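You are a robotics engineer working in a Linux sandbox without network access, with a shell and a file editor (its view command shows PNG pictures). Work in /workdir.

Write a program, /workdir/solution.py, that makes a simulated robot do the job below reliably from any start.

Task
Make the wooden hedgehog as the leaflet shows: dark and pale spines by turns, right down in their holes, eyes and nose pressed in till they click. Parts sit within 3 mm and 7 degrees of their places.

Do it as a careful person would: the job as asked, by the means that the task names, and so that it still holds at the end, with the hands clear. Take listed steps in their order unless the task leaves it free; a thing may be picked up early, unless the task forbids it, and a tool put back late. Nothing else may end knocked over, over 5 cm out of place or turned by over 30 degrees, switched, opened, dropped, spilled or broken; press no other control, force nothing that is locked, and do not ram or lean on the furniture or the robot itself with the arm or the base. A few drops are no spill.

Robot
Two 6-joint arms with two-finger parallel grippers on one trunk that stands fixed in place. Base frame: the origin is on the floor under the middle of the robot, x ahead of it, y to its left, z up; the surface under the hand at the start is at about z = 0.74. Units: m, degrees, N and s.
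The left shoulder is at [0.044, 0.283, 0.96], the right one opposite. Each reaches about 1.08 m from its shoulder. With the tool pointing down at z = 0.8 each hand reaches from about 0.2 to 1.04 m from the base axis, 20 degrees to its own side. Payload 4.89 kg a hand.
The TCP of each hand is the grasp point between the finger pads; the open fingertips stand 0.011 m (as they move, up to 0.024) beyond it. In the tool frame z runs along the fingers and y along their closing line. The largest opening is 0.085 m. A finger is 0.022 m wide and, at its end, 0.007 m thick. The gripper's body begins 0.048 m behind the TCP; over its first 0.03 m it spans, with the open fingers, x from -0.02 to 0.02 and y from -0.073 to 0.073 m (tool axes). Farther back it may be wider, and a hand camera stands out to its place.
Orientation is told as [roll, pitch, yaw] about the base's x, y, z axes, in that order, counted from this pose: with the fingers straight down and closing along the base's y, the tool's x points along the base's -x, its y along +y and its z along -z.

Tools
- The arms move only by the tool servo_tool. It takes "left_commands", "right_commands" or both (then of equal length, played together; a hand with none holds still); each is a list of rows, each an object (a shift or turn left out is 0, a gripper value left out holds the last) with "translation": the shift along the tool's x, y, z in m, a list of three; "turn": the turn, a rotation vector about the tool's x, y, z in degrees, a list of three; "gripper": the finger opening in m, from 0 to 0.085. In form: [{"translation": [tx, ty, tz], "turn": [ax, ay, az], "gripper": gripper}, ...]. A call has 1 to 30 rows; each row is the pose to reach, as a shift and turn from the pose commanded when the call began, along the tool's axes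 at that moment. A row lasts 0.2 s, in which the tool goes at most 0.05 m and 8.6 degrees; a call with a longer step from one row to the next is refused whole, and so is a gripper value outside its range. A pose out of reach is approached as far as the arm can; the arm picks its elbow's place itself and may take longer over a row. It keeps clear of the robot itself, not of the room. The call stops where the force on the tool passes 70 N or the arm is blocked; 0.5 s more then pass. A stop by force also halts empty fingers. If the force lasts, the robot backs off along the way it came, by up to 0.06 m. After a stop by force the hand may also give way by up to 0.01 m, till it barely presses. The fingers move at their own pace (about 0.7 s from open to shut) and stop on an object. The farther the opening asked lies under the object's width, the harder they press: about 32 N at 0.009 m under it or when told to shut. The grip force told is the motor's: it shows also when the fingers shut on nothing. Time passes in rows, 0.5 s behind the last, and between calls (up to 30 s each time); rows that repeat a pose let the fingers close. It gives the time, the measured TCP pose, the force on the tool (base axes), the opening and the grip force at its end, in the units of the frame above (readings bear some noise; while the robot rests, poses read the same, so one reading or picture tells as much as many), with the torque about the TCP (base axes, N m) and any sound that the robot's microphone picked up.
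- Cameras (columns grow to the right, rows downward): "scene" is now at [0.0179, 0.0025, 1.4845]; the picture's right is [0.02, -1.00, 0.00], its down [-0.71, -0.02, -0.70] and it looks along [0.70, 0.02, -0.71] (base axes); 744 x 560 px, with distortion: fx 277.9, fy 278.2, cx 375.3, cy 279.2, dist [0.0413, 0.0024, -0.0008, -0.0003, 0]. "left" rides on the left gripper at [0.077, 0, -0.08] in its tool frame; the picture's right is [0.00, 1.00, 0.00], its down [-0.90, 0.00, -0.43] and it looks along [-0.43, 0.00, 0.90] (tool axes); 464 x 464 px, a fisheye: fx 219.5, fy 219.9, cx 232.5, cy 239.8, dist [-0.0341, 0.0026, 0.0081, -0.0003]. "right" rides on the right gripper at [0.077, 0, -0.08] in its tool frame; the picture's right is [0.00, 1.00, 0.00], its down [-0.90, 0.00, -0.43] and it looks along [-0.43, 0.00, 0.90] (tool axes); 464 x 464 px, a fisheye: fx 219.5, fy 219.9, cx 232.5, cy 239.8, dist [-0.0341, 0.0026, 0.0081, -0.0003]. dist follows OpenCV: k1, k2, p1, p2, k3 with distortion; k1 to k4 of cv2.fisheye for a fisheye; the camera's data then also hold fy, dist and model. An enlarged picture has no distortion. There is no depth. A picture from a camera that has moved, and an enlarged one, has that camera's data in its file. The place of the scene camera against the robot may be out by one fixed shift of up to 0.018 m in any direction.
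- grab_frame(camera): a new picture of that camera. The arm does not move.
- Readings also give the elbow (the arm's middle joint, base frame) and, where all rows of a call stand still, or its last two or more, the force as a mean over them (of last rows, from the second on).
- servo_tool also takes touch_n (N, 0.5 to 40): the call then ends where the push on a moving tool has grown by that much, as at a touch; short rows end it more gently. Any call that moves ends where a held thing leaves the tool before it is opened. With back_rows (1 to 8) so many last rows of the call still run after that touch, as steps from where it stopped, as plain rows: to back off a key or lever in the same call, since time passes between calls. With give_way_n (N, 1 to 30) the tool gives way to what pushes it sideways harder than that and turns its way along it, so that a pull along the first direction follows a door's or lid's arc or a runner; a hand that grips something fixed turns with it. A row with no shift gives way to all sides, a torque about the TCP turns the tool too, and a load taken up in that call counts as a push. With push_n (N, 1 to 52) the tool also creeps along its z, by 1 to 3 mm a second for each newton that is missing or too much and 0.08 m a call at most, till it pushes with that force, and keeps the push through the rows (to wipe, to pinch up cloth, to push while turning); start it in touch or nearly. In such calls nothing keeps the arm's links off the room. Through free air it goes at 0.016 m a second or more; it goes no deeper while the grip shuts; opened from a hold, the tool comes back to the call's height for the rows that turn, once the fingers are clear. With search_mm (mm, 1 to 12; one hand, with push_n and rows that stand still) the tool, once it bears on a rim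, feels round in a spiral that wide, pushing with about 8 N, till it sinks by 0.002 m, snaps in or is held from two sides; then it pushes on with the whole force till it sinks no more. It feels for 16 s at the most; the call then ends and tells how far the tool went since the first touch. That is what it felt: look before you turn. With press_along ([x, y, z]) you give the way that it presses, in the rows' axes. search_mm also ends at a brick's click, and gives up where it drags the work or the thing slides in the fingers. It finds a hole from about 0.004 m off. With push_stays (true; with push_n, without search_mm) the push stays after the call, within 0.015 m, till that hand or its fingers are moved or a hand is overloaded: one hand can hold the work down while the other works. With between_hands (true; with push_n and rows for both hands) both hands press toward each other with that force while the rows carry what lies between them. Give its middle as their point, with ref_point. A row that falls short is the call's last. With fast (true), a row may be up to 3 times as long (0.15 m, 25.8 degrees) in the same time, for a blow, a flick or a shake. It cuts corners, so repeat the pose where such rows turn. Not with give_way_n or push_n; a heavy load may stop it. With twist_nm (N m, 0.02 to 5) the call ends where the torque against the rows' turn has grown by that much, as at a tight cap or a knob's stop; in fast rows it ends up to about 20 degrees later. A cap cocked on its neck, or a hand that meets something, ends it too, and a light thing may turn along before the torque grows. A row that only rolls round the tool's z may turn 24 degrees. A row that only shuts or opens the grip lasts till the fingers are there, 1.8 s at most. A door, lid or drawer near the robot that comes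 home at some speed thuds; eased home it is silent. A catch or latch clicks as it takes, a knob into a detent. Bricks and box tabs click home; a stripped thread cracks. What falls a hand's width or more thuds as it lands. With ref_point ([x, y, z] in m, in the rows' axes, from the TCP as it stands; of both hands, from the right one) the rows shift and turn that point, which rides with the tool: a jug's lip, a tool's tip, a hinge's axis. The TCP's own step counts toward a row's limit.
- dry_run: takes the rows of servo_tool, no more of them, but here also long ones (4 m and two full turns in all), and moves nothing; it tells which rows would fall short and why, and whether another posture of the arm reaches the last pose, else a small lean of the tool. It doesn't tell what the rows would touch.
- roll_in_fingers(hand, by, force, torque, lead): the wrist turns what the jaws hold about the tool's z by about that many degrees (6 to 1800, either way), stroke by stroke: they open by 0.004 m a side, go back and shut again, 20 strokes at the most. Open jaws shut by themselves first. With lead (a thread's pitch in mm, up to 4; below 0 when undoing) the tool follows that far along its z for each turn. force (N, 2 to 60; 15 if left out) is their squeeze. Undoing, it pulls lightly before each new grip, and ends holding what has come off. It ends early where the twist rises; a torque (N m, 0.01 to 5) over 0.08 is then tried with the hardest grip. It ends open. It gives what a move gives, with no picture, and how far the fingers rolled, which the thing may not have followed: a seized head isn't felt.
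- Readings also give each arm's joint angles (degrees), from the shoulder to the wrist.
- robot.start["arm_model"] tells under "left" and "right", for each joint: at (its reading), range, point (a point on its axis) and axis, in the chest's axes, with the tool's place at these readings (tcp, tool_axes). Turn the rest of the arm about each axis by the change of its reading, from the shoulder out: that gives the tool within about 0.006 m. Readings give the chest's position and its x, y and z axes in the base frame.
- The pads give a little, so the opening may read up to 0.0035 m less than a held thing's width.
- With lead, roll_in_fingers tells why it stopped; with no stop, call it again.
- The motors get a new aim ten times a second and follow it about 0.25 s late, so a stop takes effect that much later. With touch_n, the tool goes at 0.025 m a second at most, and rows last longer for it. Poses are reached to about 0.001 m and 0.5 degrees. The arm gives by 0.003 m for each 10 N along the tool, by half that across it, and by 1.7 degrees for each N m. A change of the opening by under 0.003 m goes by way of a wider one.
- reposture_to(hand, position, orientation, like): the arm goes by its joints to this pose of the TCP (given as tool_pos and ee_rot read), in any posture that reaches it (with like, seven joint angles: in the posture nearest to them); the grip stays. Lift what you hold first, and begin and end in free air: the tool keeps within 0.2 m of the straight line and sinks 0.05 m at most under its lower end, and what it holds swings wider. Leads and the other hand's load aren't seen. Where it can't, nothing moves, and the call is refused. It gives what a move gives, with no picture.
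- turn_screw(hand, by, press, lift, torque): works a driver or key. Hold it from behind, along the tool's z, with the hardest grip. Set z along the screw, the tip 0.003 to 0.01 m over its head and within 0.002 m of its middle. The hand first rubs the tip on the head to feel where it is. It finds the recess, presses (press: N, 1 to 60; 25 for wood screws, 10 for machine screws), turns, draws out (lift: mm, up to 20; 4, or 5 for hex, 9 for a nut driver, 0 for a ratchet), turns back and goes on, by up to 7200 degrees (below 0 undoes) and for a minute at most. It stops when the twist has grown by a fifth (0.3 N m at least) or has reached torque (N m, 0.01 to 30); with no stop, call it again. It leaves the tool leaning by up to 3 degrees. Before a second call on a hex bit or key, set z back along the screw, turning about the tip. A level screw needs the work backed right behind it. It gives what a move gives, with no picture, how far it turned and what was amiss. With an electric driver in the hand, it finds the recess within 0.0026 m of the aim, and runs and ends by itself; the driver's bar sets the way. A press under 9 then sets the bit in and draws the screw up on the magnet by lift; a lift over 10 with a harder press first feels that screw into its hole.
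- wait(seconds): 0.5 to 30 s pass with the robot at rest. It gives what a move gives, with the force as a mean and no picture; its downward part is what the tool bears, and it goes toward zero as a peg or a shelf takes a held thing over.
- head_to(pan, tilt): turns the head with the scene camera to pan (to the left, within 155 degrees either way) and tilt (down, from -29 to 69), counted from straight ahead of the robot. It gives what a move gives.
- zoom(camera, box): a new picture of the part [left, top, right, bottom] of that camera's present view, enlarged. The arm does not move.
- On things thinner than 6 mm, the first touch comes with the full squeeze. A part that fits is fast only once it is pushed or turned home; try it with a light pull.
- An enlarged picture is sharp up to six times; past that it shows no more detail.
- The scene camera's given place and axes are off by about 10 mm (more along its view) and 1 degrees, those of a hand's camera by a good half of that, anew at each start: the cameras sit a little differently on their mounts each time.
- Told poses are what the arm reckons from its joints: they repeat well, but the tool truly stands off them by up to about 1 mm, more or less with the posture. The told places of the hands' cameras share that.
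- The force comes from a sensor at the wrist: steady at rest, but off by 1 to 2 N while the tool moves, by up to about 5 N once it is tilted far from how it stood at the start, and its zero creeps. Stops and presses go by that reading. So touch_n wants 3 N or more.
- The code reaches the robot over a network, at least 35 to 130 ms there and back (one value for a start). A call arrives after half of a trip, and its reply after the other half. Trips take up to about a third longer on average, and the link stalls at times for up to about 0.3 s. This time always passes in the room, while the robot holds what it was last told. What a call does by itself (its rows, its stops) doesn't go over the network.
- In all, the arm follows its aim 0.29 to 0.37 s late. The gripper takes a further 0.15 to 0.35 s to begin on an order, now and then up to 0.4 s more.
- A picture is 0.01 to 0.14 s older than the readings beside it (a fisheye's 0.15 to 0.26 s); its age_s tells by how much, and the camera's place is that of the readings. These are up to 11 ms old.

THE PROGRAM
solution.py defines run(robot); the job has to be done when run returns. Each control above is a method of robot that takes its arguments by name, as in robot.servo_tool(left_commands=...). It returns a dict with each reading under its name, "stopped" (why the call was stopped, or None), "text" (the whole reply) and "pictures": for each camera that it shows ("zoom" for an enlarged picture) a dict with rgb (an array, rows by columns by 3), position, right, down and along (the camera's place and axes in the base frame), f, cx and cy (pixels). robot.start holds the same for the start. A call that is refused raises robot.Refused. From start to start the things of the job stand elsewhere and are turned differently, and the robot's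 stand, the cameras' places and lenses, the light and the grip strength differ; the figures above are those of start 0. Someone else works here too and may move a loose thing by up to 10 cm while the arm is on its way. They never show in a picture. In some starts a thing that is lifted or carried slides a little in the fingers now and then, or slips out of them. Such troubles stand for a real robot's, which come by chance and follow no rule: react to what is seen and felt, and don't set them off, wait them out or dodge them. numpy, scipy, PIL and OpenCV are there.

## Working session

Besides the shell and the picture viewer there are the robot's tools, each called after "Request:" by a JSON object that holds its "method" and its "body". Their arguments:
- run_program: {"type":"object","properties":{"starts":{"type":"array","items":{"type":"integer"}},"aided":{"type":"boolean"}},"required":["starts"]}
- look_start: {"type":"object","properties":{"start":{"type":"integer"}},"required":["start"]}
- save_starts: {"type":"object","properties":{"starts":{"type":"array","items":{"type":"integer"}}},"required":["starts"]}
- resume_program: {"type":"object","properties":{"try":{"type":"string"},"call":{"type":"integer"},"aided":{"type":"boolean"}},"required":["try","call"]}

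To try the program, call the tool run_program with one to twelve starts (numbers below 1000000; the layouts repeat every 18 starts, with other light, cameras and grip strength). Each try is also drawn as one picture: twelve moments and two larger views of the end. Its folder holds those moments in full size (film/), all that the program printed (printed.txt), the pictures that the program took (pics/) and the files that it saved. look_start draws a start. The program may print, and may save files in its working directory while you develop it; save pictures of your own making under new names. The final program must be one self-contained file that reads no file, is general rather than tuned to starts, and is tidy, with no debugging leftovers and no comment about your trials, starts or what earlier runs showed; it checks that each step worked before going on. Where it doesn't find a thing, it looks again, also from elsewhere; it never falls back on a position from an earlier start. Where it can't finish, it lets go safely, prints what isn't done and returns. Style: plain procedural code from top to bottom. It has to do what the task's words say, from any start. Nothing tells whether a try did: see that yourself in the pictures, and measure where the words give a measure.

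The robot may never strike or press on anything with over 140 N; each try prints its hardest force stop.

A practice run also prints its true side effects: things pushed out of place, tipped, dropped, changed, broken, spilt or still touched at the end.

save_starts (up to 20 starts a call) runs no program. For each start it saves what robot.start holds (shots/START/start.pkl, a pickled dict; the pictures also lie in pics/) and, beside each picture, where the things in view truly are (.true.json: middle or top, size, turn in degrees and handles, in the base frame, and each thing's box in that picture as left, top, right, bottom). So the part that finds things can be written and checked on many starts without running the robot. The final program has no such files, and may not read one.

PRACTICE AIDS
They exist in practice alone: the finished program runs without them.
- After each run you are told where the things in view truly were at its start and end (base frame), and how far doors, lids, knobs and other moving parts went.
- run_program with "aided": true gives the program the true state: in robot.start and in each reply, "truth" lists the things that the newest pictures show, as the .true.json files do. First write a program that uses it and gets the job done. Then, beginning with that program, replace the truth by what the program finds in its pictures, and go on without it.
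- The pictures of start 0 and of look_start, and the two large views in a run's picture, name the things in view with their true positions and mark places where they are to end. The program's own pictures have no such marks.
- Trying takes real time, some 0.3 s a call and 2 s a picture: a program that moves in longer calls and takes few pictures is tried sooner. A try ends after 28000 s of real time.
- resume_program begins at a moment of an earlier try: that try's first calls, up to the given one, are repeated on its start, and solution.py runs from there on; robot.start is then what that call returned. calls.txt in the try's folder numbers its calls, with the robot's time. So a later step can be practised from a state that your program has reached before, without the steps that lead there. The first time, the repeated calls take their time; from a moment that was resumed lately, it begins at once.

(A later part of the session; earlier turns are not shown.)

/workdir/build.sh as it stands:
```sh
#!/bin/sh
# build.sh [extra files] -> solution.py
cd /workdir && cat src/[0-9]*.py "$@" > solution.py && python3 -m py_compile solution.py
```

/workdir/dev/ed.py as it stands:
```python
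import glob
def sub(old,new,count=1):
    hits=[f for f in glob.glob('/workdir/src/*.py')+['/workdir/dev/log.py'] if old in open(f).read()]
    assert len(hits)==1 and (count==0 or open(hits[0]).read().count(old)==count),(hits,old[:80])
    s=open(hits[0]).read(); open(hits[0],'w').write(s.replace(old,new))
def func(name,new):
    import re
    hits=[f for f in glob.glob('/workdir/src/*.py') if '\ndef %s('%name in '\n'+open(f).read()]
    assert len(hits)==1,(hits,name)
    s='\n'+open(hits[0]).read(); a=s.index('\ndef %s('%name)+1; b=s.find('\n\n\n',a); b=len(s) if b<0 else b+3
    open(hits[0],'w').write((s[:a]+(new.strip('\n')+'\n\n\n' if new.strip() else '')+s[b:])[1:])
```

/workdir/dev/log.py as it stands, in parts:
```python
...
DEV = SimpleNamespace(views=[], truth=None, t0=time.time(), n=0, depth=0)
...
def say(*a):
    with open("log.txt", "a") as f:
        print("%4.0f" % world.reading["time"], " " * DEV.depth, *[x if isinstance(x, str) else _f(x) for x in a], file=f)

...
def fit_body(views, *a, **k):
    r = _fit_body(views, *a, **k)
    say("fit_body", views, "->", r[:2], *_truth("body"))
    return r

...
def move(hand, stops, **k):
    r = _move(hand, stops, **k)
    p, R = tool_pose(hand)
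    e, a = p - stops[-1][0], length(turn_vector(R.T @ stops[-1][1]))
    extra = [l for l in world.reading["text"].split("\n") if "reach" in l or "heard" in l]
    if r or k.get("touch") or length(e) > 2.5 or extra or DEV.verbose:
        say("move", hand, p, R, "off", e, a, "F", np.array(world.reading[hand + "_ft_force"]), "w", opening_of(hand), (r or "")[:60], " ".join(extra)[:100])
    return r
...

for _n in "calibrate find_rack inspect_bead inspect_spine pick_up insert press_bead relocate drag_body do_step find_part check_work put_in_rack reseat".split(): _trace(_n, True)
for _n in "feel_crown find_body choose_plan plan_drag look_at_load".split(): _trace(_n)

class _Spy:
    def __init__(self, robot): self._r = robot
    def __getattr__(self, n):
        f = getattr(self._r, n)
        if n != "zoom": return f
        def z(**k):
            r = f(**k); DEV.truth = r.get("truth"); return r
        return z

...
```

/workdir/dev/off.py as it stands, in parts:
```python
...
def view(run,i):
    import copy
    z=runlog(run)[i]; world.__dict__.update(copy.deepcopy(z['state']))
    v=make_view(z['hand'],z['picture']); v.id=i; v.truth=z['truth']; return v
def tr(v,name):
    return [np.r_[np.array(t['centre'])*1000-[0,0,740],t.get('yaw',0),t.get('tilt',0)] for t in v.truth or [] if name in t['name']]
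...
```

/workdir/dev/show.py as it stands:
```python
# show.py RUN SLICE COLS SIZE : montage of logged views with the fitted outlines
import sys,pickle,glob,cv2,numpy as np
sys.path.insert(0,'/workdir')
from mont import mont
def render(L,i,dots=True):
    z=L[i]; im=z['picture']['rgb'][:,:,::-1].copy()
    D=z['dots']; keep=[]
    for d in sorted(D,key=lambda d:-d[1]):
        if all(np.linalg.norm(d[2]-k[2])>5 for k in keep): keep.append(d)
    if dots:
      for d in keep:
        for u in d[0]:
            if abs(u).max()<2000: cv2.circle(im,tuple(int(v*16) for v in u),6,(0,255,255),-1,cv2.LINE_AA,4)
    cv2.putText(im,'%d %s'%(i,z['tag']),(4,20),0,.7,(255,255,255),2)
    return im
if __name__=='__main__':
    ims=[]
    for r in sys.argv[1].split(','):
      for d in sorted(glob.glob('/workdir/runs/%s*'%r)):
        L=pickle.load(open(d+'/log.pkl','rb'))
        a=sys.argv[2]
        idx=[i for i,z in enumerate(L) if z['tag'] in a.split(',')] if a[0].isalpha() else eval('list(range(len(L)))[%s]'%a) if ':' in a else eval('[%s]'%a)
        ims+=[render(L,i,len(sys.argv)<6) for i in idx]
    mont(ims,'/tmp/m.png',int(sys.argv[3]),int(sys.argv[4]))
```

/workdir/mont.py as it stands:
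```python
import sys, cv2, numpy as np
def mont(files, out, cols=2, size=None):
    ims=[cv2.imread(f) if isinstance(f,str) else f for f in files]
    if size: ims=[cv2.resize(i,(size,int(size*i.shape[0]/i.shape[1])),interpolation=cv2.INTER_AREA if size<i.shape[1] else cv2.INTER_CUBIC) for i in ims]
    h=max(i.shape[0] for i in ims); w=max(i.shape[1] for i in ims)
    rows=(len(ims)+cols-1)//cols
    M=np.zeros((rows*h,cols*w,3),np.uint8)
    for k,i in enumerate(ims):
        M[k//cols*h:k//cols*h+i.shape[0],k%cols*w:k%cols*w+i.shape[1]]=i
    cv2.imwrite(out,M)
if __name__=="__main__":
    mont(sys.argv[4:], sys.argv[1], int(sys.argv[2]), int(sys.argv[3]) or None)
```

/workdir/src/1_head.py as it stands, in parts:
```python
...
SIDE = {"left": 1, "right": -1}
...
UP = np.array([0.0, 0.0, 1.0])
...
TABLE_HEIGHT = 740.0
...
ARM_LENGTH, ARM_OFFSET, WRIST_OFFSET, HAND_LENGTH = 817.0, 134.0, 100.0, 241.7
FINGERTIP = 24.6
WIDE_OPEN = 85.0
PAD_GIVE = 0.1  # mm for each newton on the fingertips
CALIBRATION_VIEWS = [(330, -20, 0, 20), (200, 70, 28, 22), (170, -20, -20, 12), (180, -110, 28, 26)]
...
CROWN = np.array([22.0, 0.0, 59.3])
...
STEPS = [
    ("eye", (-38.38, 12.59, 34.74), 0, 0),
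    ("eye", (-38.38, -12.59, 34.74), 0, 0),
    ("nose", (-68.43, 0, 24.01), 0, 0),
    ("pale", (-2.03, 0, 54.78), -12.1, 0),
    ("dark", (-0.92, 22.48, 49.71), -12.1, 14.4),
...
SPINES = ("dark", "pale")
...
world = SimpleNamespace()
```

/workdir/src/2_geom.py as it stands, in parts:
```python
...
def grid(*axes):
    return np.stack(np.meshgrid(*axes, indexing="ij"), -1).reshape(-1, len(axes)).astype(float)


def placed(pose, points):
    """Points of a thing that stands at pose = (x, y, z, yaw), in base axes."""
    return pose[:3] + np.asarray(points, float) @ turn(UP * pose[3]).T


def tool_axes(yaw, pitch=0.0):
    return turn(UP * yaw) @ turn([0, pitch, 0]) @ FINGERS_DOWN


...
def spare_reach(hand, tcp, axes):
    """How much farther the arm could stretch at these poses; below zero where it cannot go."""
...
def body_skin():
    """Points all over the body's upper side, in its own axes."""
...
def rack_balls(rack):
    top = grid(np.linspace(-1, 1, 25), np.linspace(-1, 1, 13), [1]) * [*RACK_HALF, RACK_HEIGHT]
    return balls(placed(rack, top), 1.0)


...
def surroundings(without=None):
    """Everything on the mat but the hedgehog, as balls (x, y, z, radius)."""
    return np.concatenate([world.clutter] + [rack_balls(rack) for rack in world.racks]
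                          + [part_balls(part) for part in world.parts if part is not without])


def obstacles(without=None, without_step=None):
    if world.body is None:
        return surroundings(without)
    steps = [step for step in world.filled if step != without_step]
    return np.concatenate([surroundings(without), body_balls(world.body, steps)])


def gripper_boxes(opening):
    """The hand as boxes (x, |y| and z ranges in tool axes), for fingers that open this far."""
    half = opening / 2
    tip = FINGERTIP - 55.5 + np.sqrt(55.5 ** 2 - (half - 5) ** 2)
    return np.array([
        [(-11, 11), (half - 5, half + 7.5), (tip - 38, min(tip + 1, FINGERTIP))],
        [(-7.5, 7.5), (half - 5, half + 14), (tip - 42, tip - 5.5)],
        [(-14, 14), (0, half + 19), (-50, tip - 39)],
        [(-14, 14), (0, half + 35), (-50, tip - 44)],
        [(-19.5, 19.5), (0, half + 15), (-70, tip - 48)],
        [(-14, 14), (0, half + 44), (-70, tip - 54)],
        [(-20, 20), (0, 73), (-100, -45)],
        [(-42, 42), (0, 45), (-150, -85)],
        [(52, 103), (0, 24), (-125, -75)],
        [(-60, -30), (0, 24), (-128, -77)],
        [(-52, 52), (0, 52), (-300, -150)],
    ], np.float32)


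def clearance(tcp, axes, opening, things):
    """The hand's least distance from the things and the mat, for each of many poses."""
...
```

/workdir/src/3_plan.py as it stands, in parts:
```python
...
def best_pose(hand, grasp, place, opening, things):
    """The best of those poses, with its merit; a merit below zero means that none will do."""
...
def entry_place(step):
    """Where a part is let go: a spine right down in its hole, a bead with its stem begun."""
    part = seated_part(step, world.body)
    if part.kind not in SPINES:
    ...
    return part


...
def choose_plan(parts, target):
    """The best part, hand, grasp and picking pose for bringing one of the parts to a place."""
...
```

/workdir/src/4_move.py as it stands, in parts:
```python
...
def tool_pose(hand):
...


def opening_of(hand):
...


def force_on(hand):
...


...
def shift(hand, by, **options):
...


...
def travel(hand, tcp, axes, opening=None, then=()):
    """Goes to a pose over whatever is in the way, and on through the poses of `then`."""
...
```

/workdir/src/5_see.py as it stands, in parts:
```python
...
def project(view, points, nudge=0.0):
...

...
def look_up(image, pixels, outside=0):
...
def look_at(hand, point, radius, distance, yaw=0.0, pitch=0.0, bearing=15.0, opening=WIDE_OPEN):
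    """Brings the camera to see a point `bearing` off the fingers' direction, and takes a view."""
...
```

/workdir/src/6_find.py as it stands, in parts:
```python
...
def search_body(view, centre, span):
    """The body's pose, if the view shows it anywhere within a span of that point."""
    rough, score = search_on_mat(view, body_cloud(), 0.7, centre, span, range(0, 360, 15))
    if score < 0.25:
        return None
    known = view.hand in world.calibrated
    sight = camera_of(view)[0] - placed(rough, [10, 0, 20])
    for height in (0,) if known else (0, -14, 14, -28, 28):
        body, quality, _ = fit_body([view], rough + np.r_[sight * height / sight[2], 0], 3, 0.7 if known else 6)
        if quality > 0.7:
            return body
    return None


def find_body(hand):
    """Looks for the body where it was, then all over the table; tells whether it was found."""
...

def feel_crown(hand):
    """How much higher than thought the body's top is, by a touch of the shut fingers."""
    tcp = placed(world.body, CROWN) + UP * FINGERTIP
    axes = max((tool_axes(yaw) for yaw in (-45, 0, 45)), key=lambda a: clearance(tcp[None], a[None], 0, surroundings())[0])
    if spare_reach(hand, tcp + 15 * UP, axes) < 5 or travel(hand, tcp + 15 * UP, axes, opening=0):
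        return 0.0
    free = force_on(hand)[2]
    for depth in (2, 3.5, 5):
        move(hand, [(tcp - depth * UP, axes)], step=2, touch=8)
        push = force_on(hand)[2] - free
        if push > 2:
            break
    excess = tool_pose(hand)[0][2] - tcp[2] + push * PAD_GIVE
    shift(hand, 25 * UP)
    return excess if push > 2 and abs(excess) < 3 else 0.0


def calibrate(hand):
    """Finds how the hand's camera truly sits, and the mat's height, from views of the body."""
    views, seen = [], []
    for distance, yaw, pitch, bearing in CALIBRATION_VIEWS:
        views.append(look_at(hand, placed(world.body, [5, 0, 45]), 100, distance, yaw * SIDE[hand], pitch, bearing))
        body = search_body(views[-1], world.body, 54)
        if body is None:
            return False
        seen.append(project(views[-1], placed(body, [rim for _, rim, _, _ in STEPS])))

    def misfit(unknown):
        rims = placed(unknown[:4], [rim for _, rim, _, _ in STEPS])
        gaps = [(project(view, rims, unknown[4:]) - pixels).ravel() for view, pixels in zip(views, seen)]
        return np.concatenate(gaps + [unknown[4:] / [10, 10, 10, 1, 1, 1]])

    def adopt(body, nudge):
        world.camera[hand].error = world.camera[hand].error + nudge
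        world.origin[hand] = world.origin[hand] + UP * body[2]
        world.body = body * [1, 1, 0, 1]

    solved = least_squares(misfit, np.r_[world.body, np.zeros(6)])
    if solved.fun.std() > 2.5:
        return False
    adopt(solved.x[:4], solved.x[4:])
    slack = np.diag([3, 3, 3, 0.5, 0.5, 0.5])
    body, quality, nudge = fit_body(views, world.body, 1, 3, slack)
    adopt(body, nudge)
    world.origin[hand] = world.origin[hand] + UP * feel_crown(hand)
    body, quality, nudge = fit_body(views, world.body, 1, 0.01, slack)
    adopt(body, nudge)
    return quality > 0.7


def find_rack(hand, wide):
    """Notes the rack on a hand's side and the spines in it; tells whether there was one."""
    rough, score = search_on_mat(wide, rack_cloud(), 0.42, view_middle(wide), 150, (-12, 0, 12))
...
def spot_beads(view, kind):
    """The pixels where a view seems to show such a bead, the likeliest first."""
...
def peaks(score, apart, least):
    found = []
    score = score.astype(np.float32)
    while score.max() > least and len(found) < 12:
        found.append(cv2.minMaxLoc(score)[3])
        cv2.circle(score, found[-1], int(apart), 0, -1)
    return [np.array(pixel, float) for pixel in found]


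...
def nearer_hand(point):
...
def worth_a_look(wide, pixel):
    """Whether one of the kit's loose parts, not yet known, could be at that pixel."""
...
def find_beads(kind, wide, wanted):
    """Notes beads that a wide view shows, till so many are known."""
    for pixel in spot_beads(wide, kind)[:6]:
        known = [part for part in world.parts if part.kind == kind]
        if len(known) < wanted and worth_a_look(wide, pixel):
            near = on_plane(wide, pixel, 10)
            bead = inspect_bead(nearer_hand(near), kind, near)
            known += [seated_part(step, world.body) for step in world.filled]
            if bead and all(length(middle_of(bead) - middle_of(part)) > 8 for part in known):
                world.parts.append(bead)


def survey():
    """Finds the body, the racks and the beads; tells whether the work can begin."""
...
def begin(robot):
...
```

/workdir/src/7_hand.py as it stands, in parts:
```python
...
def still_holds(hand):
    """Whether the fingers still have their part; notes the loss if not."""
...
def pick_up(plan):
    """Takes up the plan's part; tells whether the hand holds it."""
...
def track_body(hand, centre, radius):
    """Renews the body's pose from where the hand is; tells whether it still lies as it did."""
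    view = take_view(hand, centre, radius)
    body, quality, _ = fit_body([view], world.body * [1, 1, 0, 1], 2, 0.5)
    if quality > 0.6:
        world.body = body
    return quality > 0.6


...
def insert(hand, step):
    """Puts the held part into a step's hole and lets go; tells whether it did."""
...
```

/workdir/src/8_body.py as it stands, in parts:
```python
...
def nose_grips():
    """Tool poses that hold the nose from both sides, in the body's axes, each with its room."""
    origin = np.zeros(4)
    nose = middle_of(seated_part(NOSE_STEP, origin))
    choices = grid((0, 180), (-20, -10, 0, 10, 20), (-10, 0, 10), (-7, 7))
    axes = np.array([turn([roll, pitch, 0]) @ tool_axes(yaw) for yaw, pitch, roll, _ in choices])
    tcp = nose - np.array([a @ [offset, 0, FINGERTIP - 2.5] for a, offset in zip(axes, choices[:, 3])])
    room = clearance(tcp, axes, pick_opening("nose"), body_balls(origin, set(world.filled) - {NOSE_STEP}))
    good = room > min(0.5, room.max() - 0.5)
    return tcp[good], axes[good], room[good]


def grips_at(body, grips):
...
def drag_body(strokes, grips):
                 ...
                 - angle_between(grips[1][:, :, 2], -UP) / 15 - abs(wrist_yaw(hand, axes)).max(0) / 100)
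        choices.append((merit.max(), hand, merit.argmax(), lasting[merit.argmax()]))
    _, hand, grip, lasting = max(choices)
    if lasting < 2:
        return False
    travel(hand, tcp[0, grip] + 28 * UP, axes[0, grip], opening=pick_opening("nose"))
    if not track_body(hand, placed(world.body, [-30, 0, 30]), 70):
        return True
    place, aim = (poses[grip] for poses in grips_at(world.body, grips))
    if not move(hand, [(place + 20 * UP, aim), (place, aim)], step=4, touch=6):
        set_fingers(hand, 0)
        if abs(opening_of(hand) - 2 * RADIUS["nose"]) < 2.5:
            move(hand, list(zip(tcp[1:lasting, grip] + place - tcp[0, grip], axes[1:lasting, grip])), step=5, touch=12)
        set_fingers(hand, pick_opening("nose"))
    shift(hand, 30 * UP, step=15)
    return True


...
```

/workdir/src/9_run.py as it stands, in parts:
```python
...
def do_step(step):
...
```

View /tmp/m.png

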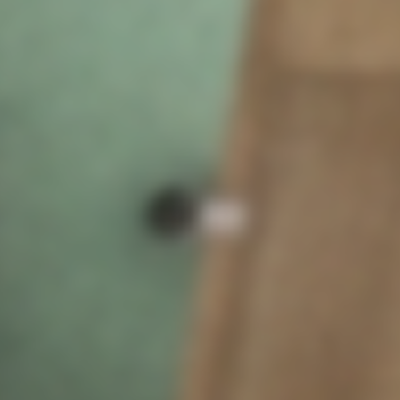

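```bash
cd /workdir && python3 - <<'E'
exec(open('/workdir/dev/ed.py').read())
sub('FINGERTIP = 24.6','FINGERTIP = 24.0\nFINGER_LINK = 58.0')
sub('FINGERTIP - 55.5 + np.sqrt(55.5 ** 2 - (half - 5) ** 2)','fingertip_at(opening)')
sub('''def gripper_boxes(opening):''','''def fingertip_at(opening):
    """How far beyond the TCP the fingertips stand; they draw back as they open."""
    return FINGERTIP - FINGER_LINK + np.sqrt(FINGER_LINK ** 2 - (opening / 2 - 5) ** 2)


def gripper_boxes(opening):''')
sub('[offset, 0, FINGERTIP - 2.5] for a, offset','[offset, 0, FINGERTIP - 4.5] for a, offset')
sub('(-10, 0, 10), (-7, 7))','(-10, 0, 10), (-6, 6))')
sub('''    if quality > 0.6:
        world.body = body
    return quality > 0.6''','''    if quality > 0.6:
        world.body = body
    return quality > 0.6''')
sub('''grips_at(world.body, grips))
''','''grips_at(world.body * [1, 1, 0, 1], grips))
''')
sub('len(found) < 12','len(found) < 30')
sub('''        body, quality, _ = fit_body([view], rough + np.r_[sight * height / sight[2], 0], 3, 0.7 if known else 6)
        if quality > 0.7:
            return body''','''        body = rough + np.r_[sight * height / sight[2], 0]
        for _ in range(2):
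            body, quality, _ = fit_body([view], body, 3, 0.5 if known else 6)
        if quality > 0.7:
            return body''')
func('calibrate','''
def calibrate(hand):
    """Finds how the hand's camera truly sits, and the mat's height, from views of the body and a touch."""
    camera, views, seen = world.camera[hand], [], []

    def misfit(unknown):
        rims = placed(unknown[:4], [rim for _, rim, _, _ in STEPS])
        gaps = [(project(view, rims, unknown[4:]) - pixels).ravel() for view, pixels in zip(views, seen)]
        return np.r_[np.concatenate(gaps), (camera.error + unknown[4:]) / [10, 10, 10, 1, 1, 1],
                     (world.origin[hand][2] + unknown[2] - TABLE_HEIGHT) / 4]

    def adopt(body, nudge):
        camera.error = camera.error + nudge
        world.origin[hand] = world.origin[hand] + UP * body[2]
        world.body = body * [1, 1, 0, 1]

    for distance, yaw, pitch, bearing in CALIBRATION_VIEWS:
        views.append(look_at(hand, placed(world.body, [5, 0, 45]), 100, distance, yaw * SIDE[hand], pitch, bearing))
        body = search_body(views[-1], world.body, 54)
        if body is None:
            return False
        seen.append(project(views[-1], placed(body, [rim for _, rim, _, _ in STEPS])))
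        solved = least_squares(misfit, np.r_[body, np.zeros(6)])
        if solved.fun.std() > 2.5:
            return False
        adopt(solved.x[:4], solved.x[4:])
    slack = np.diag([3, 3, 3, 0.5, 0.5, 0.5])
    body, quality, nudge = fit_body(views, world.body, 1, 3, slack)
    adopt(body, nudge)
    if quality > 0.7:
        world.origin[hand] = world.origin[hand] + UP * feel_crown(hand)
        body, quality, nudge = fit_body(views, world.body, 1, 0.01, slack)
        adopt(body, nudge)
    return quality > 0.7
''')
func('feel_crown','''
def feel_crown(hand):
    """How much higher than thought the body's top is, by a touch of the shut fingers."""
    tcp = placed(world.body, CROWN) + UP * FINGERTIP
    axes = max((tool_axes(yaw) for yaw in (0, -45, 45)),
               key=lambda axes: min(clearance(tcp[None], axes[None], 0, surroundings())[0], 10))
    if spare_reach(hand, tcp + 15 * UP, axes) < 5 or travel(hand, tcp + 15 * UP, axes, opening=0):
        return 0.0
    free = force_on(hand)[2]
    for depth in (2, 3.5, 5):
        move(hand, [(tcp - depth * UP, axes)], step=2, touch=8)
        push = force_on(hand)[2] - free
        if push > 2:
            break
    excess = tool_pose(hand)[0][2] - tcp[2] + push * PAD_GIVE
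    shift(hand, 25 * UP)
    return excess if push > 2 and abs(excess) < 3 else 0.0
''')
sub('''    for pixel in spot_beads(wide, kind)[:6]:
        known = [part for part in world.parts if part.kind == kind]
        if len(known) < wanted and worth_a_look(wide, pixel):''','''    for pixel in [pixel for pixel in spot_beads(wide, kind) if worth_a_look(wide, pixel)][:4]:
        known = [part for part in world.parts if part.kind == kind]
        if len(known) < wanted:''')
sub('''class _Spy:''','''_servo = servo
DEV.drop, DEV.rng = 0.0, None
def servo(hand, rows, **options):
    if DEV.rng is None: DEV.rng = np.random.default_rng(int(world.robot.start["pictures"]["left"]["rgb"].sum()) + DEV.seed)
    if world.held[hand] and not options and len(rows) > 3 and DEV.rng.random() < DEV.drop * len(rows) / 25:
        k = DEV.rng.integers(len(rows) - 2); w = opening_of(hand)
        _servo(hand, [dict(r, gripper=min(w + 9, 85) / 1000) if i >= k else r for i, r in enumerate(rows[:k + 3])])
        _servo(hand, [{"gripper": 0}])
        say("INJECTED DROP")
        return "the held thing left the tool"
    return _servo(hand, rows, **options)
DEV.seed = 0

class _Spy:''')
E
cat > /tmp/r1.py <<'E'


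def search_views(near):
    middle = np.mean(world.racks, axis=0)
    spots = grid(middle[0] + np.array([-90, 40]), middle[1] + np.arange(-2, 3) * 135, [0])
    for spot in sorted(spots, key=lambda spot: spot[1]):
        yield look_at(nearer_hand(spot), spot, 125, 300, pitch=10, bearing=12)


def run(robot):
    begin(robot)
    if not survey():
        return
    for step in range(3, 8):
        do_step(step)
    rng=np.random.default_rng(int(world.body[0]))
    for part in [p for p in world.parts if p.kind in SPINES][:7]:
        plan = choose_plan([part], entry_place(9))
        if plan and pick_up(plan):
            entry = entry_place(9)
            pose = best_pose(plan.hand, world.held[plan.hand], entry, 16, obstacles())
            DEV.drop = 99
            travel(plan.hand, pose.tcp + entry.axis * 82, pose.axes)
            DEV.drop = 0
            still_holds(plan.hand)
    find_body("left")
    list(search_views(world.body[:3]))
E
./build.sh /tmp/r1.py dev/log.py
```

```text
(no output)
```

Request:
{"method": "run_program", "body": {"starts": [0,7,14,17], "aided": true}}

```text
start 0: the program ran to its end; ended at 367 s after 209 calls; force stops 0; side effects: none; picture: runs/016_start0/film.png
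truly, at the start (base frame, m): hedgehog body middle [0.754, -0.083, 0.77], turned 164.0 degrees; walnut spine middle [0.74, 0.195, 0.782], turned -90.0 degrees; maple spine middle [0.74, -0.175, 0.782], turned -90.0 degrees; walnut spine middle [0.74, 0.155, 0.782], turned -90.0 degrees; maple spine middle [0.74, -0.215, 0.782], turned -90.0 degrees; walnut spine middle [0.782, 0.195, 0.782], turned -90.0 degrees; maple spine middle [0.782, -0.175, 0.782], turned -90.0 degrees; walnut spine middle [0.782, 0.155, 0.782], turned -90.0 degrees; maple spine middle [0.782, -0.215, 0.782], turned -90.0 degrees; walnut spine middle [0.824, 0.195, 0.782], turned -90.0 degrees; maple spine middle [0.824, -0.175, 0.782], turned -90.0 degrees; walnut spine middle [0.824, 0.155, 0.782], turned -90.0 degrees; maple spine middle [0.824, -0.215, 0.782], turned -90.0 degrees; glass eye middle [0.609, 0.201, 0.75], turned -90.0 degrees; glass eye middle [0.655, 0.234, 0.75], turned -125.0 degrees; glass nose middle [0.625, -0.123, 0.752], turned -25.0 degrees
truly, at the end (base frame, m): hedgehog body middle [0.754, -0.083, 0.77], turned 164.0 degrees; walnut spine middle [0.769, -0.056, 0.813], turned -156.0 degrees; maple spine middle [0.724, -0.11, 0.815], turned -87.0 degrees; walnut spine middle [0.753, -0.113, 0.813], turned -61.0 degrees; maple spine middle [0.762, -0.085, 0.819], turned -120.0 degrees; walnut spine middle [0.734, -0.077, 0.823], turned -56.0 degrees; maple spine middle [0.63, -0.095, 0.746], turned 31.0 degrees; walnut spine middle [0.705, 0.032, 0.746], turned -56.0 degrees; maple spine middle [0.73, -0.128, 0.773], turned -99.0 degrees; walnut spine middle [0.824, 0.195, 0.782], turned -90.0 degrees; maple spine middle [0.735, -0.141, 0.753], turned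 -59.0 degrees; walnut spine middle [0.824, 0.155, 0.782], turned -135.0 degrees; maple spine middle [0.746, -0.148, 0.746], turned 96.0 degrees; glass eye middle [0.609, 0.201, 0.75], turned -90.0 degrees; glass eye middle [0.655, 0.234, 0.75], turned -125.0 degrees; glass nose middle [0.625, -0.123, 0.752], turned -25.0 degrees
END filled 5 views 67 robot 367s real 449s

start 7: the program ran to its end; ended at 418 s after 232 calls; force stops 0; side effects: none; picture: runs/016_start7/film.png
truly, at the start (base frame, m): hedgehog body middle [0.757, 0.012, 0.77], turned -160.0 degrees; walnut spine middle [0.79, 0.195, 0.782], turned -90.0 degrees; maple spine middle [0.79, -0.175, 0.782], turned -90.0 degrees; walnut spine middle [0.79, 0.155, 0.782], turned -90.0 degrees; maple spine middle [0.79, -0.215, 0.782], turned -90.0 degrees; walnut spine middle [0.832, 0.195, 0.782], turned -90.0 degrees; maple spine middle [0.832, -0.175, 0.782], turned -90.0 degrees; walnut spine middle [0.832, 0.155, 0.782], turned -90.0 degrees; maple spine middle [0.832, -0.215, 0.782], turned -90.0 degrees; walnut spine middle [0.874, 0.195, 0.782], turned -90.0 degrees; maple spine middle [0.874, -0.175, 0.782], turned -90.0 degrees; walnut spine middle [0.874, 0.155, 0.782], turned -90.0 degrees; maple spine middle [0.874, -0.215, 0.782], turned -90.0 degrees; glass eye middle [0.71, 0.198, 0.75], turned -21.0 degrees; glass eye middle [0.68, 0.25, 0.75], turned 128.0 degrees; glass nose middle [0.75, -0.14, 0.752], turned 157.0 degrees
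truly, at the end (base frame, m): hedgehog body middle [0.756, 0.013, 0.77], turned -160.0 degrees; walnut spine middle [0.753, 0.043, 0.813], turned -131.0 degrees; maple spine middle [0.749, -0.027, 0.815], turned -51.0 degrees; walnut spine middle [0.773, -0.012, 0.813], turned -47.0 degrees; maple spine middle [0.764, 0.016, 0.819], turned -94.0 degrees; walnut spine middle [0.736, 0.005, 0.823], turned -30.0 degrees; maple spine middle [0.683, -0.053, 0.746], turned -107.0 degrees; walnut spine middle [0.797, 0.096, 0.746], turned -155.0 degrees; maple spine middle [0.713, -0.111, 0.746], turned -104.0 degrees; walnut spine middle [0.735, 0.109, 0.746], turned -69.0 degrees; maple spine middle [0.797, -0.142, 0.746], turned -99.0 degrees; walnut spine middle [0.689, 0.113, 0.746], turned -42.0 degrees; maple spine middle [0.075, -0.174, 0.052], turned 96.0 degrees; glass eye middle [0.71, 0.198, 0.75], turned -21.0 degrees; glass eye middle [0.68, 0.25, 0.75], turned 128.0 degrees; glass nose middle [0.75, -0.14, 0.752], turned 157.0 degrees
END filled 5 views 76 robot 418s real 516s

start 14: the program ran to its end; ended at 389 s after 206 calls; force stops 0; side effects: none; picture: runs/016_start14/film.png
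truly, at the start (base frame, m): hedgehog body middle [0.718, 0.004, 0.77], turned 132.0 degrees; walnut spine middle [0.74, 0.195, 0.782], turned -90.0 degrees; maple spine middle [0.74, -0.175, 0.782], turned -90.0 degrees; walnut spine middle [0.74, 0.155, 0.782], turned -90.0 degrees; maple spine middle [0.74, -0.215, 0.782], turned -90.0 degrees; walnut spine middle [0.782, 0.195, 0.782], turned -90.0 degrees; maple spine middle [0.782, -0.175, 0.782], turned -90.0 degrees; walnut spine middle [0.782, 0.155, 0.782], turned -90.0 degrees; maple spine middle [0.782, -0.215, 0.782], turned -90.0 degrees; walnut spine middle [0.824, 0.195, 0.782], turned -90.0 degrees; maple spine middle [0.824, -0.175, 0.782], turned -90.0 degrees; walnut spine middle [0.824, 0.155, 0.782], turned -90.0 degrees; maple spine middle [0.824, -0.215, 0.782], turned -90.0 degrees; glass eye middle [0.663, 0.243, 0.75], turned 83.0 degrees; glass eye middle [0.636, 0.159, 0.75], turned -168.0 degrees; glass nose middle [0.665, -0.266, 0.752], turned 61.0 degrees
truly, at the end (base frame, m): hedgehog body middle [0.718, 0.004, 0.77], turned 132.0 degrees; walnut spine middle [0.7, -0.02, 0.813], turned -15.0 degrees; maple spine middle [0.678, -0.002, 0.815], turned -116.0 degrees; walnut spine middle [0.744, 0.019, 0.813], turned -59.0 degrees; maple spine middle [0.724, -0.002, 0.819], turned -118.0 degrees; walnut spine middle [0.704, 0.02, 0.823], turned -80.0 degrees; maple spine middle [0.767, -0.141, 0.778], turned -93.0 degrees; walnut spine middle [0.681, 0.111, 0.746], turned -102.0 degrees; maple spine middle [0.666, -0.053, 0.746], turned 41.0 degrees; walnut spine middle [0.699, 0.155, 0.764], turned 166.0 degrees; maple spine middle [0.824, -0.175, 0.782], turned -45.0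 degrees; walnut spine middle [0.674, 0.101, 0.746], turned -105.0 degrees; maple spine middle [0.707, -0.073, 0.746], turned 21.0 degrees; glass eye middle [0.663, 0.243, 0.75], turned 83.0 degrees; glass eye middle [0.636, 0.159, 0.75], turned -168.0 degrees; glass nose middle [0.665, -0.266, 0.752], turned 61.0 degrees
END filled 5 views 64 robot 388s real 470s

start 17: the program ran to its end; ended at 384 s after 214 calls; force stops 0; side effects: none; picture: runs/016_start17/film.png
truly, at the start (base frame, m): hedgehog body middle [0.802, -0.078, 0.77], turned -156.0 degrees; walnut spine middle [0.79, 0.145, 0.782], turned -90.0 degrees; maple spine middle [0.79, -0.225, 0.782], turned -90.0 degrees; walnut spine middle [0.79, 0.105, 0.782], turned -90.0 degrees; maple spine middle [0.79, -0.265, 0.782], turned -90.0 degrees; walnut spine middle [0.832, 0.145, 0.782], turned -90.0 degrees; maple spine middle [0.832, -0.225, 0.782], turned -90.0 degrees; walnut spine middle [0.832, 0.105, 0.782], turned -90.0 degrees; maple spine middle [0.832, -0.265, 0.782], turned -90.0 degrees; walnut spine middle [0.874, 0.145, 0.782], turned -90.0 degrees; maple spine middle [0.874, -0.225, 0.782], turned -90.0 degrees; walnut spine middle [0.874, 0.105, 0.782], turned -90.0 degrees; maple spine middle [0.874, -0.265, 0.782], turned -90.0 degrees; glass eye middle [0.667, 0.145, 0.75], turned 33.0 degrees; glass eye middle [0.706, 0.105, 0.745], turned 176.0 degrees; glass nose middle [0.712, -0.243, 0.752], turned 91.0 degrees
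truly, at the end (base frame, m): hedgehog body middle [0.802, -0.078, 0.77], turned -156.0 degrees; walnut spine middle [0.797, -0.048, 0.813], turned -143.0 degrees; maple spine middle [0.797, -0.117, 0.816], turned -44.0 degrees; walnut spine middle [0.821, -0.102, 0.813], turned -160.0 degrees; maple spine middle [0.81, -0.075, 0.819], turned -89.0 degrees; walnut spine middle [0.783, -0.087, 0.823], turned -55.0 degrees; maple spine middle [0.764, -0.158, 0.746], turned 72.0 degrees; walnut spine middle [0.749, -0.036, 0.746], turned 126.0 degrees; maple spine middle [0.732, -0.194, 0.746], turned -96.0 degrees; walnut spine middle [0.793, 0.23, 0.746], turned 120.0 degrees; maple spine middle [0.729, -0.182, 0.746], turned -96.0 degrees; walnut spine middle [0.832, 0.025, 0.746], turned 154.0 degrees; maple spine middle [0.737, -0.135, 0.746], turned -108.0 degrees; glass eye middle [0.667, 0.145, 0.75], turned 33.0 degrees; glass eye middle [0.706, 0.105, 0.745], turned 176.0 degrees; glass nose middle [0.712, -0.243, 0.752], turned 91.0 degrees
END filled 5 views 67 robot 384s real 478s
```

```bash
cd /workdir && python3 - <<'E'
import sys,pickle,glob
sys.path.insert(0,'dev'); sys.path.insert(0,'.')
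from show import render
from mont import mont
ims=[]
for d in sorted(glob.glob('runs/016*')):
    L=pickle.load(open(d+'/log.pkl','rb'))
    n=len(L)
    ims+=[render(L,i,False) for i in (n-11,n-8,n-6,n-4,n-3)]
mont(ims,'/tmp/m.png',5,370)
E
for d in runs/016*; do echo $d; grep -c ">insert" $d/log.txt; grep -c look_at_load $d/log.txt; grep "feel_crown\|cams" $d/log.txt; grep -A1 INJECT $d/log.txt | grep move | cut -c1-45; done
```

```text
runs/016_start0
5
6
  32   feel_crown left -> -0.47
  70   feel_crown right -> -0.36
 367  cams [-0.4 4.7 4.8 0.1 0.3 0.6] [0.4 2.4 -4.1 -0.3 -0.5 0.1] [0.0 0.0 740.8] [0.0 0.0 740.6]
 247  move left [699.8 -25.7 165.3] R[0.4 -12
 260  move left [784.7 91.8 150.2] R[1.5 -4.0
 286  move right [692.9 -78.6 187.3] R[-4.0 -
 300  move right [682.4 -62.0 174.0] R[-2.4 -
 315  move right [710.8 -92.7 173.7] R[-3.4 -
 328  move right [729.1 -99.4 188.1] R[-3.2 -
runs/016_start14
5
5
  34   feel_crown left -> 0.53
  74   feel_crown right -> -0.23
 388  cams [2.1 7.4 10.5 -0.2 -0.1 -0.3] [-3.5 -2.7 -8.5 -0.8 -0.1 -0.1] [0.0 0.0 739.9] [0.0 0.0 741.5]
 253  move left [668.2 58.8 169.7] R[-1.4 -15
 268  move left [669.1 57.9 170.0] R[0.1 -14.
 283  move left [695.5 81.0 165.9] R[-1.2 -12
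 302  move right [703.5 -25.9 188.4] R[-7.0 -
 317  move right [681.6 32.2 188.4] R[-4.6 -1
 334  move right [692.1 16.3 189.0] R[-5.9 -1
 348  move right [788.4 -124.1 188.7] R[-2.8 
runs/016_start17
5
6
  34   feel_crown left -> 0.22
  73   feel_crown right -> -0.19
 384  cams [2.8 7.1 -9.6 -0.1 0.3 0.4] [-4.1 5.9 -10.9 0.1 -0.5 0.4] [0.0 0.0 741.3] [0.0 0.0 740.5]
 258  move left [747.5 -77.0 165.6] R[3.3 -12
 272  move left [819.2 18.8 173.7] R[4.2 -3.8
 286  move left [838.8 80.1 161.2] R[2.2 -2.9
 303  move right [767.2 -160.2 161.2] R[-1.5 
 317  move right [734.2 -107.6 169.5] R[-0.2 
 331  move right [735.5 -107.1 169.2] R[0.0 -
 345  move right [761.9 -131.2 164.1] R[0.2 -
runs/016_start7
5
6
  35   feel_crown left -> 0.07
  75   feel_crown right -> -0.38
 418  cams [1.5 2.2 8.1 0.6 0.5 -0.0] [3.1 -1.2 -3.8 -0.2 0.4 0.2] [0.0 0.0 739.4] [0.0 0.0 740.8]
 287  move left [760.3 71.2 173.5] R[3.1 -7.0
 303  move left [743.9 38.6 188.1] R[4.7 -9.2
 317  move left [741.3 46.9 173.8] R[3.4 -9.8
 335  move right [709.6 -41.0 165.6] R[-1.2 -
 349  move right [688.9 -12.5 169.5] R[0.3 -1
 364  move right [689.2 -11.9 169.8] R[-0.1 -
 378  move right [795.5 -104.6 173.3] R[-0.2 
```

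View /tmp/m.png

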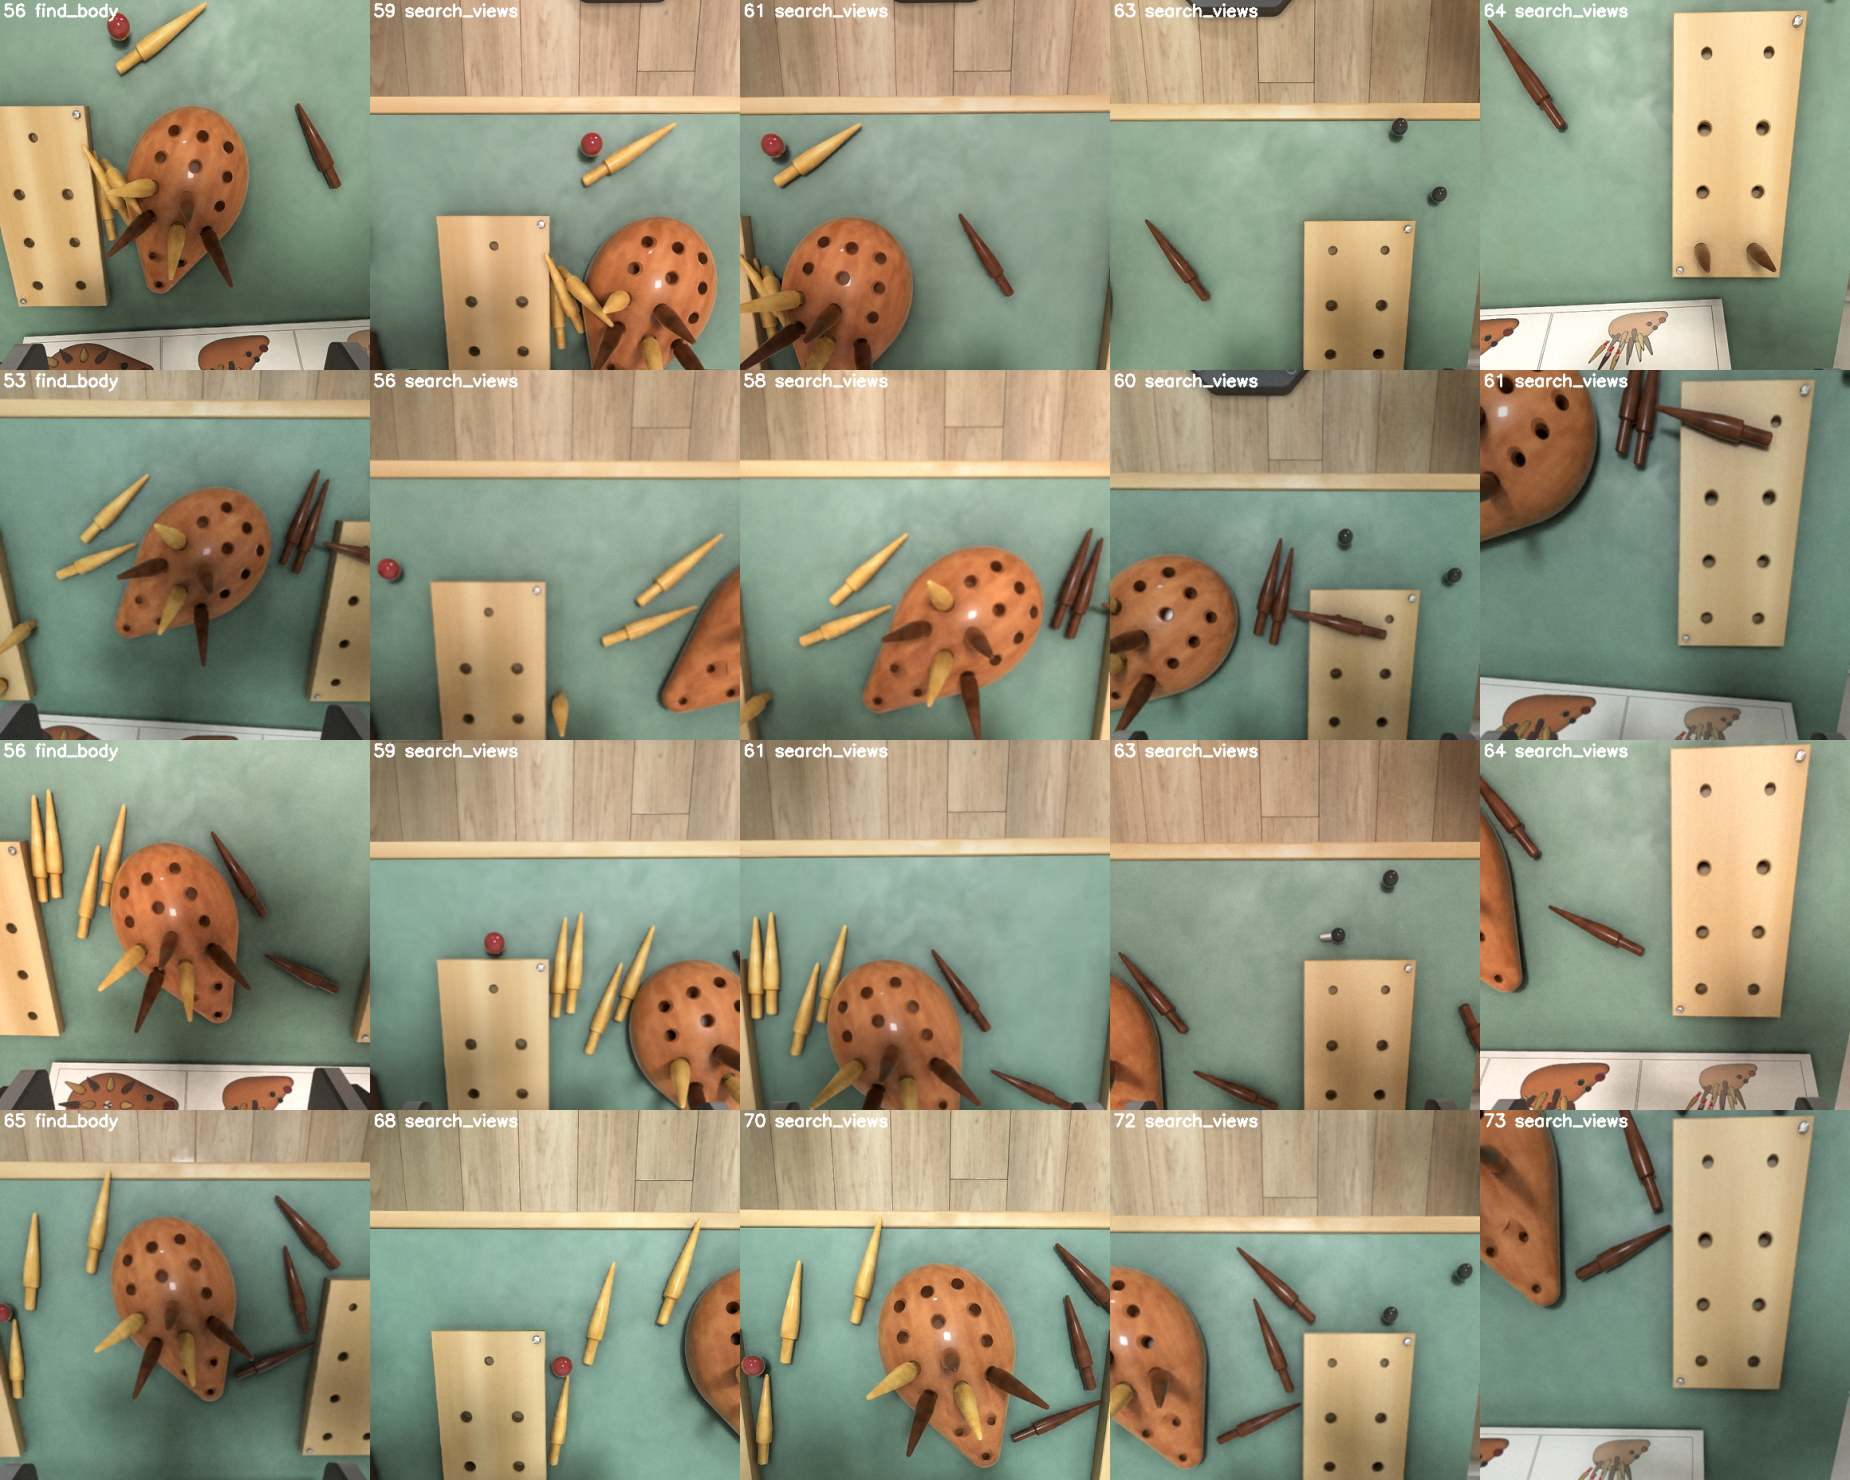

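```bash
cd /workdir && cat > /tmp/a.py <<'E'
exec(open('/workdir/dev/off.py').read())
ims=[]
for run,ids in (('016_start0',(59,61,64)),('016_start14',(56,57,61)),('016_start17',(59,61,56)),('016_start7',(68,70,73)),('011_start4',(14,104,7))):
  for i in ids:
    v=view(run,i)
    r,g,b=np.log(v.rgb+8).transpose(2,0,1)
    mat=(abs(v.warmth)<0.08)&(v.clear>0)
    yel=g-b-np.median((g-b)[mat]); li=g-np.median(g[mat])
    def st(P):
        px=project(v,P); ok=look_up(v.clear,px)>0
        return np.array([np.percentile(look_up(x,px)[ok],[15,50,85]) for x in (v.warmth,yel,li)]).ravel() if ok.sum()>8 else None
    o=[('rack',st(np.concatenate([rack_balls(k)[:,:3] for k in world.racks]))),('body',st(placed(world.body,body_skin())[body_skin()[:,2]>30]))]
    for nm in ('maple','walnut'):
        P=[]
        for t in tr(v,nm):
            if t[4]>70:
                a=np.array([np.cos(np.radians(t[3])),np.sin(np.radians(t[3])),0]); P+=[t[:3]+a*s+np.cross(a,UP)*w for s in range(-20,20,2) for w in (-2,0,2)]
            elif t[4]<3: P+=[t[:3]+UP*s for s in range(-10,25,1)]
        if P: o.append((nm,st(np.array(P))))
    for n,s in o:
        if s is not None: print(n.ljust(7),run[4:],i,s)
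    ims.append(np.clip(np.dstack([yel*0,yel*400,v.warmth*300]),0,255).astype(np.uint8))
print([t[3:] for t in tr(view('016_start17',56),'maple')])
mont(ims,'/tmp/m.png',5,300)
E
python3 /tmp/a.py | sort
```

```text
body    start0 59 [ 0.56  0.65  0.71  0.29  0.35  0.45 -1.07 -0.42 -0.19]
body    start0 61 [ 0.51  0.63  0.69  0.27  0.35  0.47 -1.1  -0.6  -0.32]
body    start14 56 [ 0.63  0.65  0.68  0.31  0.35  0.37 -0.48 -0.32 -0.25]
body    start14 57 [ 0.63  0.65  0.7   0.31  0.35  0.39 -0.32 -0.25 -0.18]
body    start14 61 [ 0.62  0.66  0.69  0.29  0.33  0.37 -0.6  -0.4  -0.21]
body    start17 56 [ 0.56  0.65  0.68  0.26  0.33  0.42 -0.81 -0.47 -0.21]
body    start17 59 [ 0.52  0.63  0.67  0.29  0.35  0.43 -0.66 -0.42 -0.21]
body    start17 61 [ 0.51  0.63  0.67  0.28  0.34  0.42 -1.02 -0.53 -0.36]
body    start4 104 [ 0.48  0.63  0.68  0.25  0.33  0.46 -1.15 -0.6  -0.36]
body    start7 68 [ 0.64  0.65  0.69  0.33  0.36  0.39 -0.68 -0.48 -0.36]
body    start7 70 [ 0.53  0.63  0.68  0.3   0.34  0.42 -0.62 -0.25 -0.13]
body    start7 73 [ 0.63  0.66  0.69  0.3   0.32  0.35 -0.5  -0.28 -0.19]
maple   start0 59 [ 0.07  0.4   0.46 -0.02  0.38  0.5  -0.39 -0.01  0.14]
maple   start0 61 [ 0.03  0.42  0.47 -0.01  0.45  0.5  -0.42 -0.15 -0.05]
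maple   start14 56 [ 0.02  0.23  0.42 -0.01  0.13  0.48 -0.16 -0.07  0.07]
maple   start14 57 [ 0.05  0.39  0.44 -0.03  0.38  0.48 -0.05  0.02  0.18]
maple   start17 56 [ 0.02  0.36  0.47  0.    0.35  0.44 -0.36 -0.02  0.26]
maple   start17 59 [ 0.04  0.35  0.44 -0.    0.33  0.46 -0.46 -0.12  0.15]
maple   start17 61 [ 0.    0.38  0.46  0.01  0.37  0.46 -0.57 -0.22  0.09]
maple   start4 104 [-0.02  0.37  0.66  0.01  0.24  0.4  -1.1  -0.19 -0.01]
maple   start4 14 [ 0.42  0.45  0.48  0.45  0.5   0.53 -0.36 -0.05  0.01]
maple   start7 68 [ 0.    0.04  0.39 -0.02  0.    0.4  -0.19 -0.03  0.15]
maple   start7 70 [-0.01  0.04  0.4  -0.02  0.02  0.42 -0.42 -0.01  0.17]
rack    start0 59 [ 0.31  0.36  0.38  0.14  0.2   0.26 -0.29 -0.04  0.14]
rack    start0 61 [ 0.34  0.35  0.45  0.18  0.2   0.31 -0.46 -0.15  0.05]
rack    start0 64 [ 0.14  0.3   0.34  0.07  0.13  0.18 -0.19  0.15  0.25]
rack    start14 56 [ 0.31  0.36  0.38  0.14  0.2   0.25 -0.28 -0.03  0.13]
rack    start14 57 [ 0.27  0.34  0.37  0.09  0.14  0.19 -0.04  0.19  0.28]
rack    start14 61 [ 0.28  0.33  0.36  0.08  0.14  0.18 -0.16  0.2   0.28]
rack    start17 56 [ 0.28  0.34  0.37  0.15  0.18  0.24 -0.09  0.23  0.33]
rack    start17 59 [ 0.29  0.35  0.37  0.13  0.19  0.25 -0.27 -0.03  0.15]
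rack    start17 61 [ 0.33  0.33  0.33  0.18  0.19  0.2  -0.11 -0.03  0.04]
rack    start4 104 [ 0.29  0.36  0.37  0.16  0.21  0.25 -0.24 -0.11  0.13]
rack    start7 68 [ 0.27  0.35  0.37  0.14  0.2   0.25 -0.31 -0.04  0.14]
rack    start7 70 [0.32 0.33 0.34 0.17 0.18 0.2  0.02 0.12 0.17]
rack    start7 73 [ 0.23  0.34  0.37  0.09  0.14  0.19 -0.09  0.2   0.33]
walnut  start0 59 [ 0.67  0.69  0.72  0.39  0.42  0.44 -1.36 -1.23 -1.16]
walnut  start0 61 [ 0.02  0.47  0.64 -0.    0.13  0.31 -1.38 -0.87 -0.03]
walnut  start0 64 [ 0.03  0.55  0.61 -0.02  0.3   0.33 -0.93 -0.82 -0.01]
walnut  start14 61 [ 0.08  0.45  0.67 -0.04  0.1   0.25 -1.07 -0.66  0.17]
walnut  start17 56 [-0.    0.43  0.64  0.01  0.09  0.3  -1.2  -0.83 -0.37]
walnut  start17 59 [ 0.64  0.68  0.75  0.35  0.42  0.47 -1.47 -1.38 -1.36]
walnut  start17 61 [-0.03  0.49  0.61  0.    0.15  0.31 -1.35 -0.49 -0.15]
walnut  start4 104 [ 0.58  0.6   0.66  0.31  0.32  0.34 -1.19 -1.16 -1.12]
walnut  start7 70 [-0.02  0.03  0.65 -0.01  0.01  0.31 -0.86 -0.18  0.01]
walnut  start7 73 [ 0.02  0.06  0.6  -0.05 -0.03  0.14 -0.87 -0.01  0.08]Traceback (most recent call last):
  File "/tmp/a.py", line 12, in <module>
    o=[('rack',st(np.concatenate([rack_balls(k)[:,:3] for k in world.racks]))),('body',st(placed(world.body,body_skin())[body_skin()[:,2]>30]))]
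                  ~~~~~~~~~~~~~~^^^^^^^^^^^^^^^^^^^^^^^^^^^^^^^^^^^^^^^^^^^^
ValueError: need at least one array to concatenate
```

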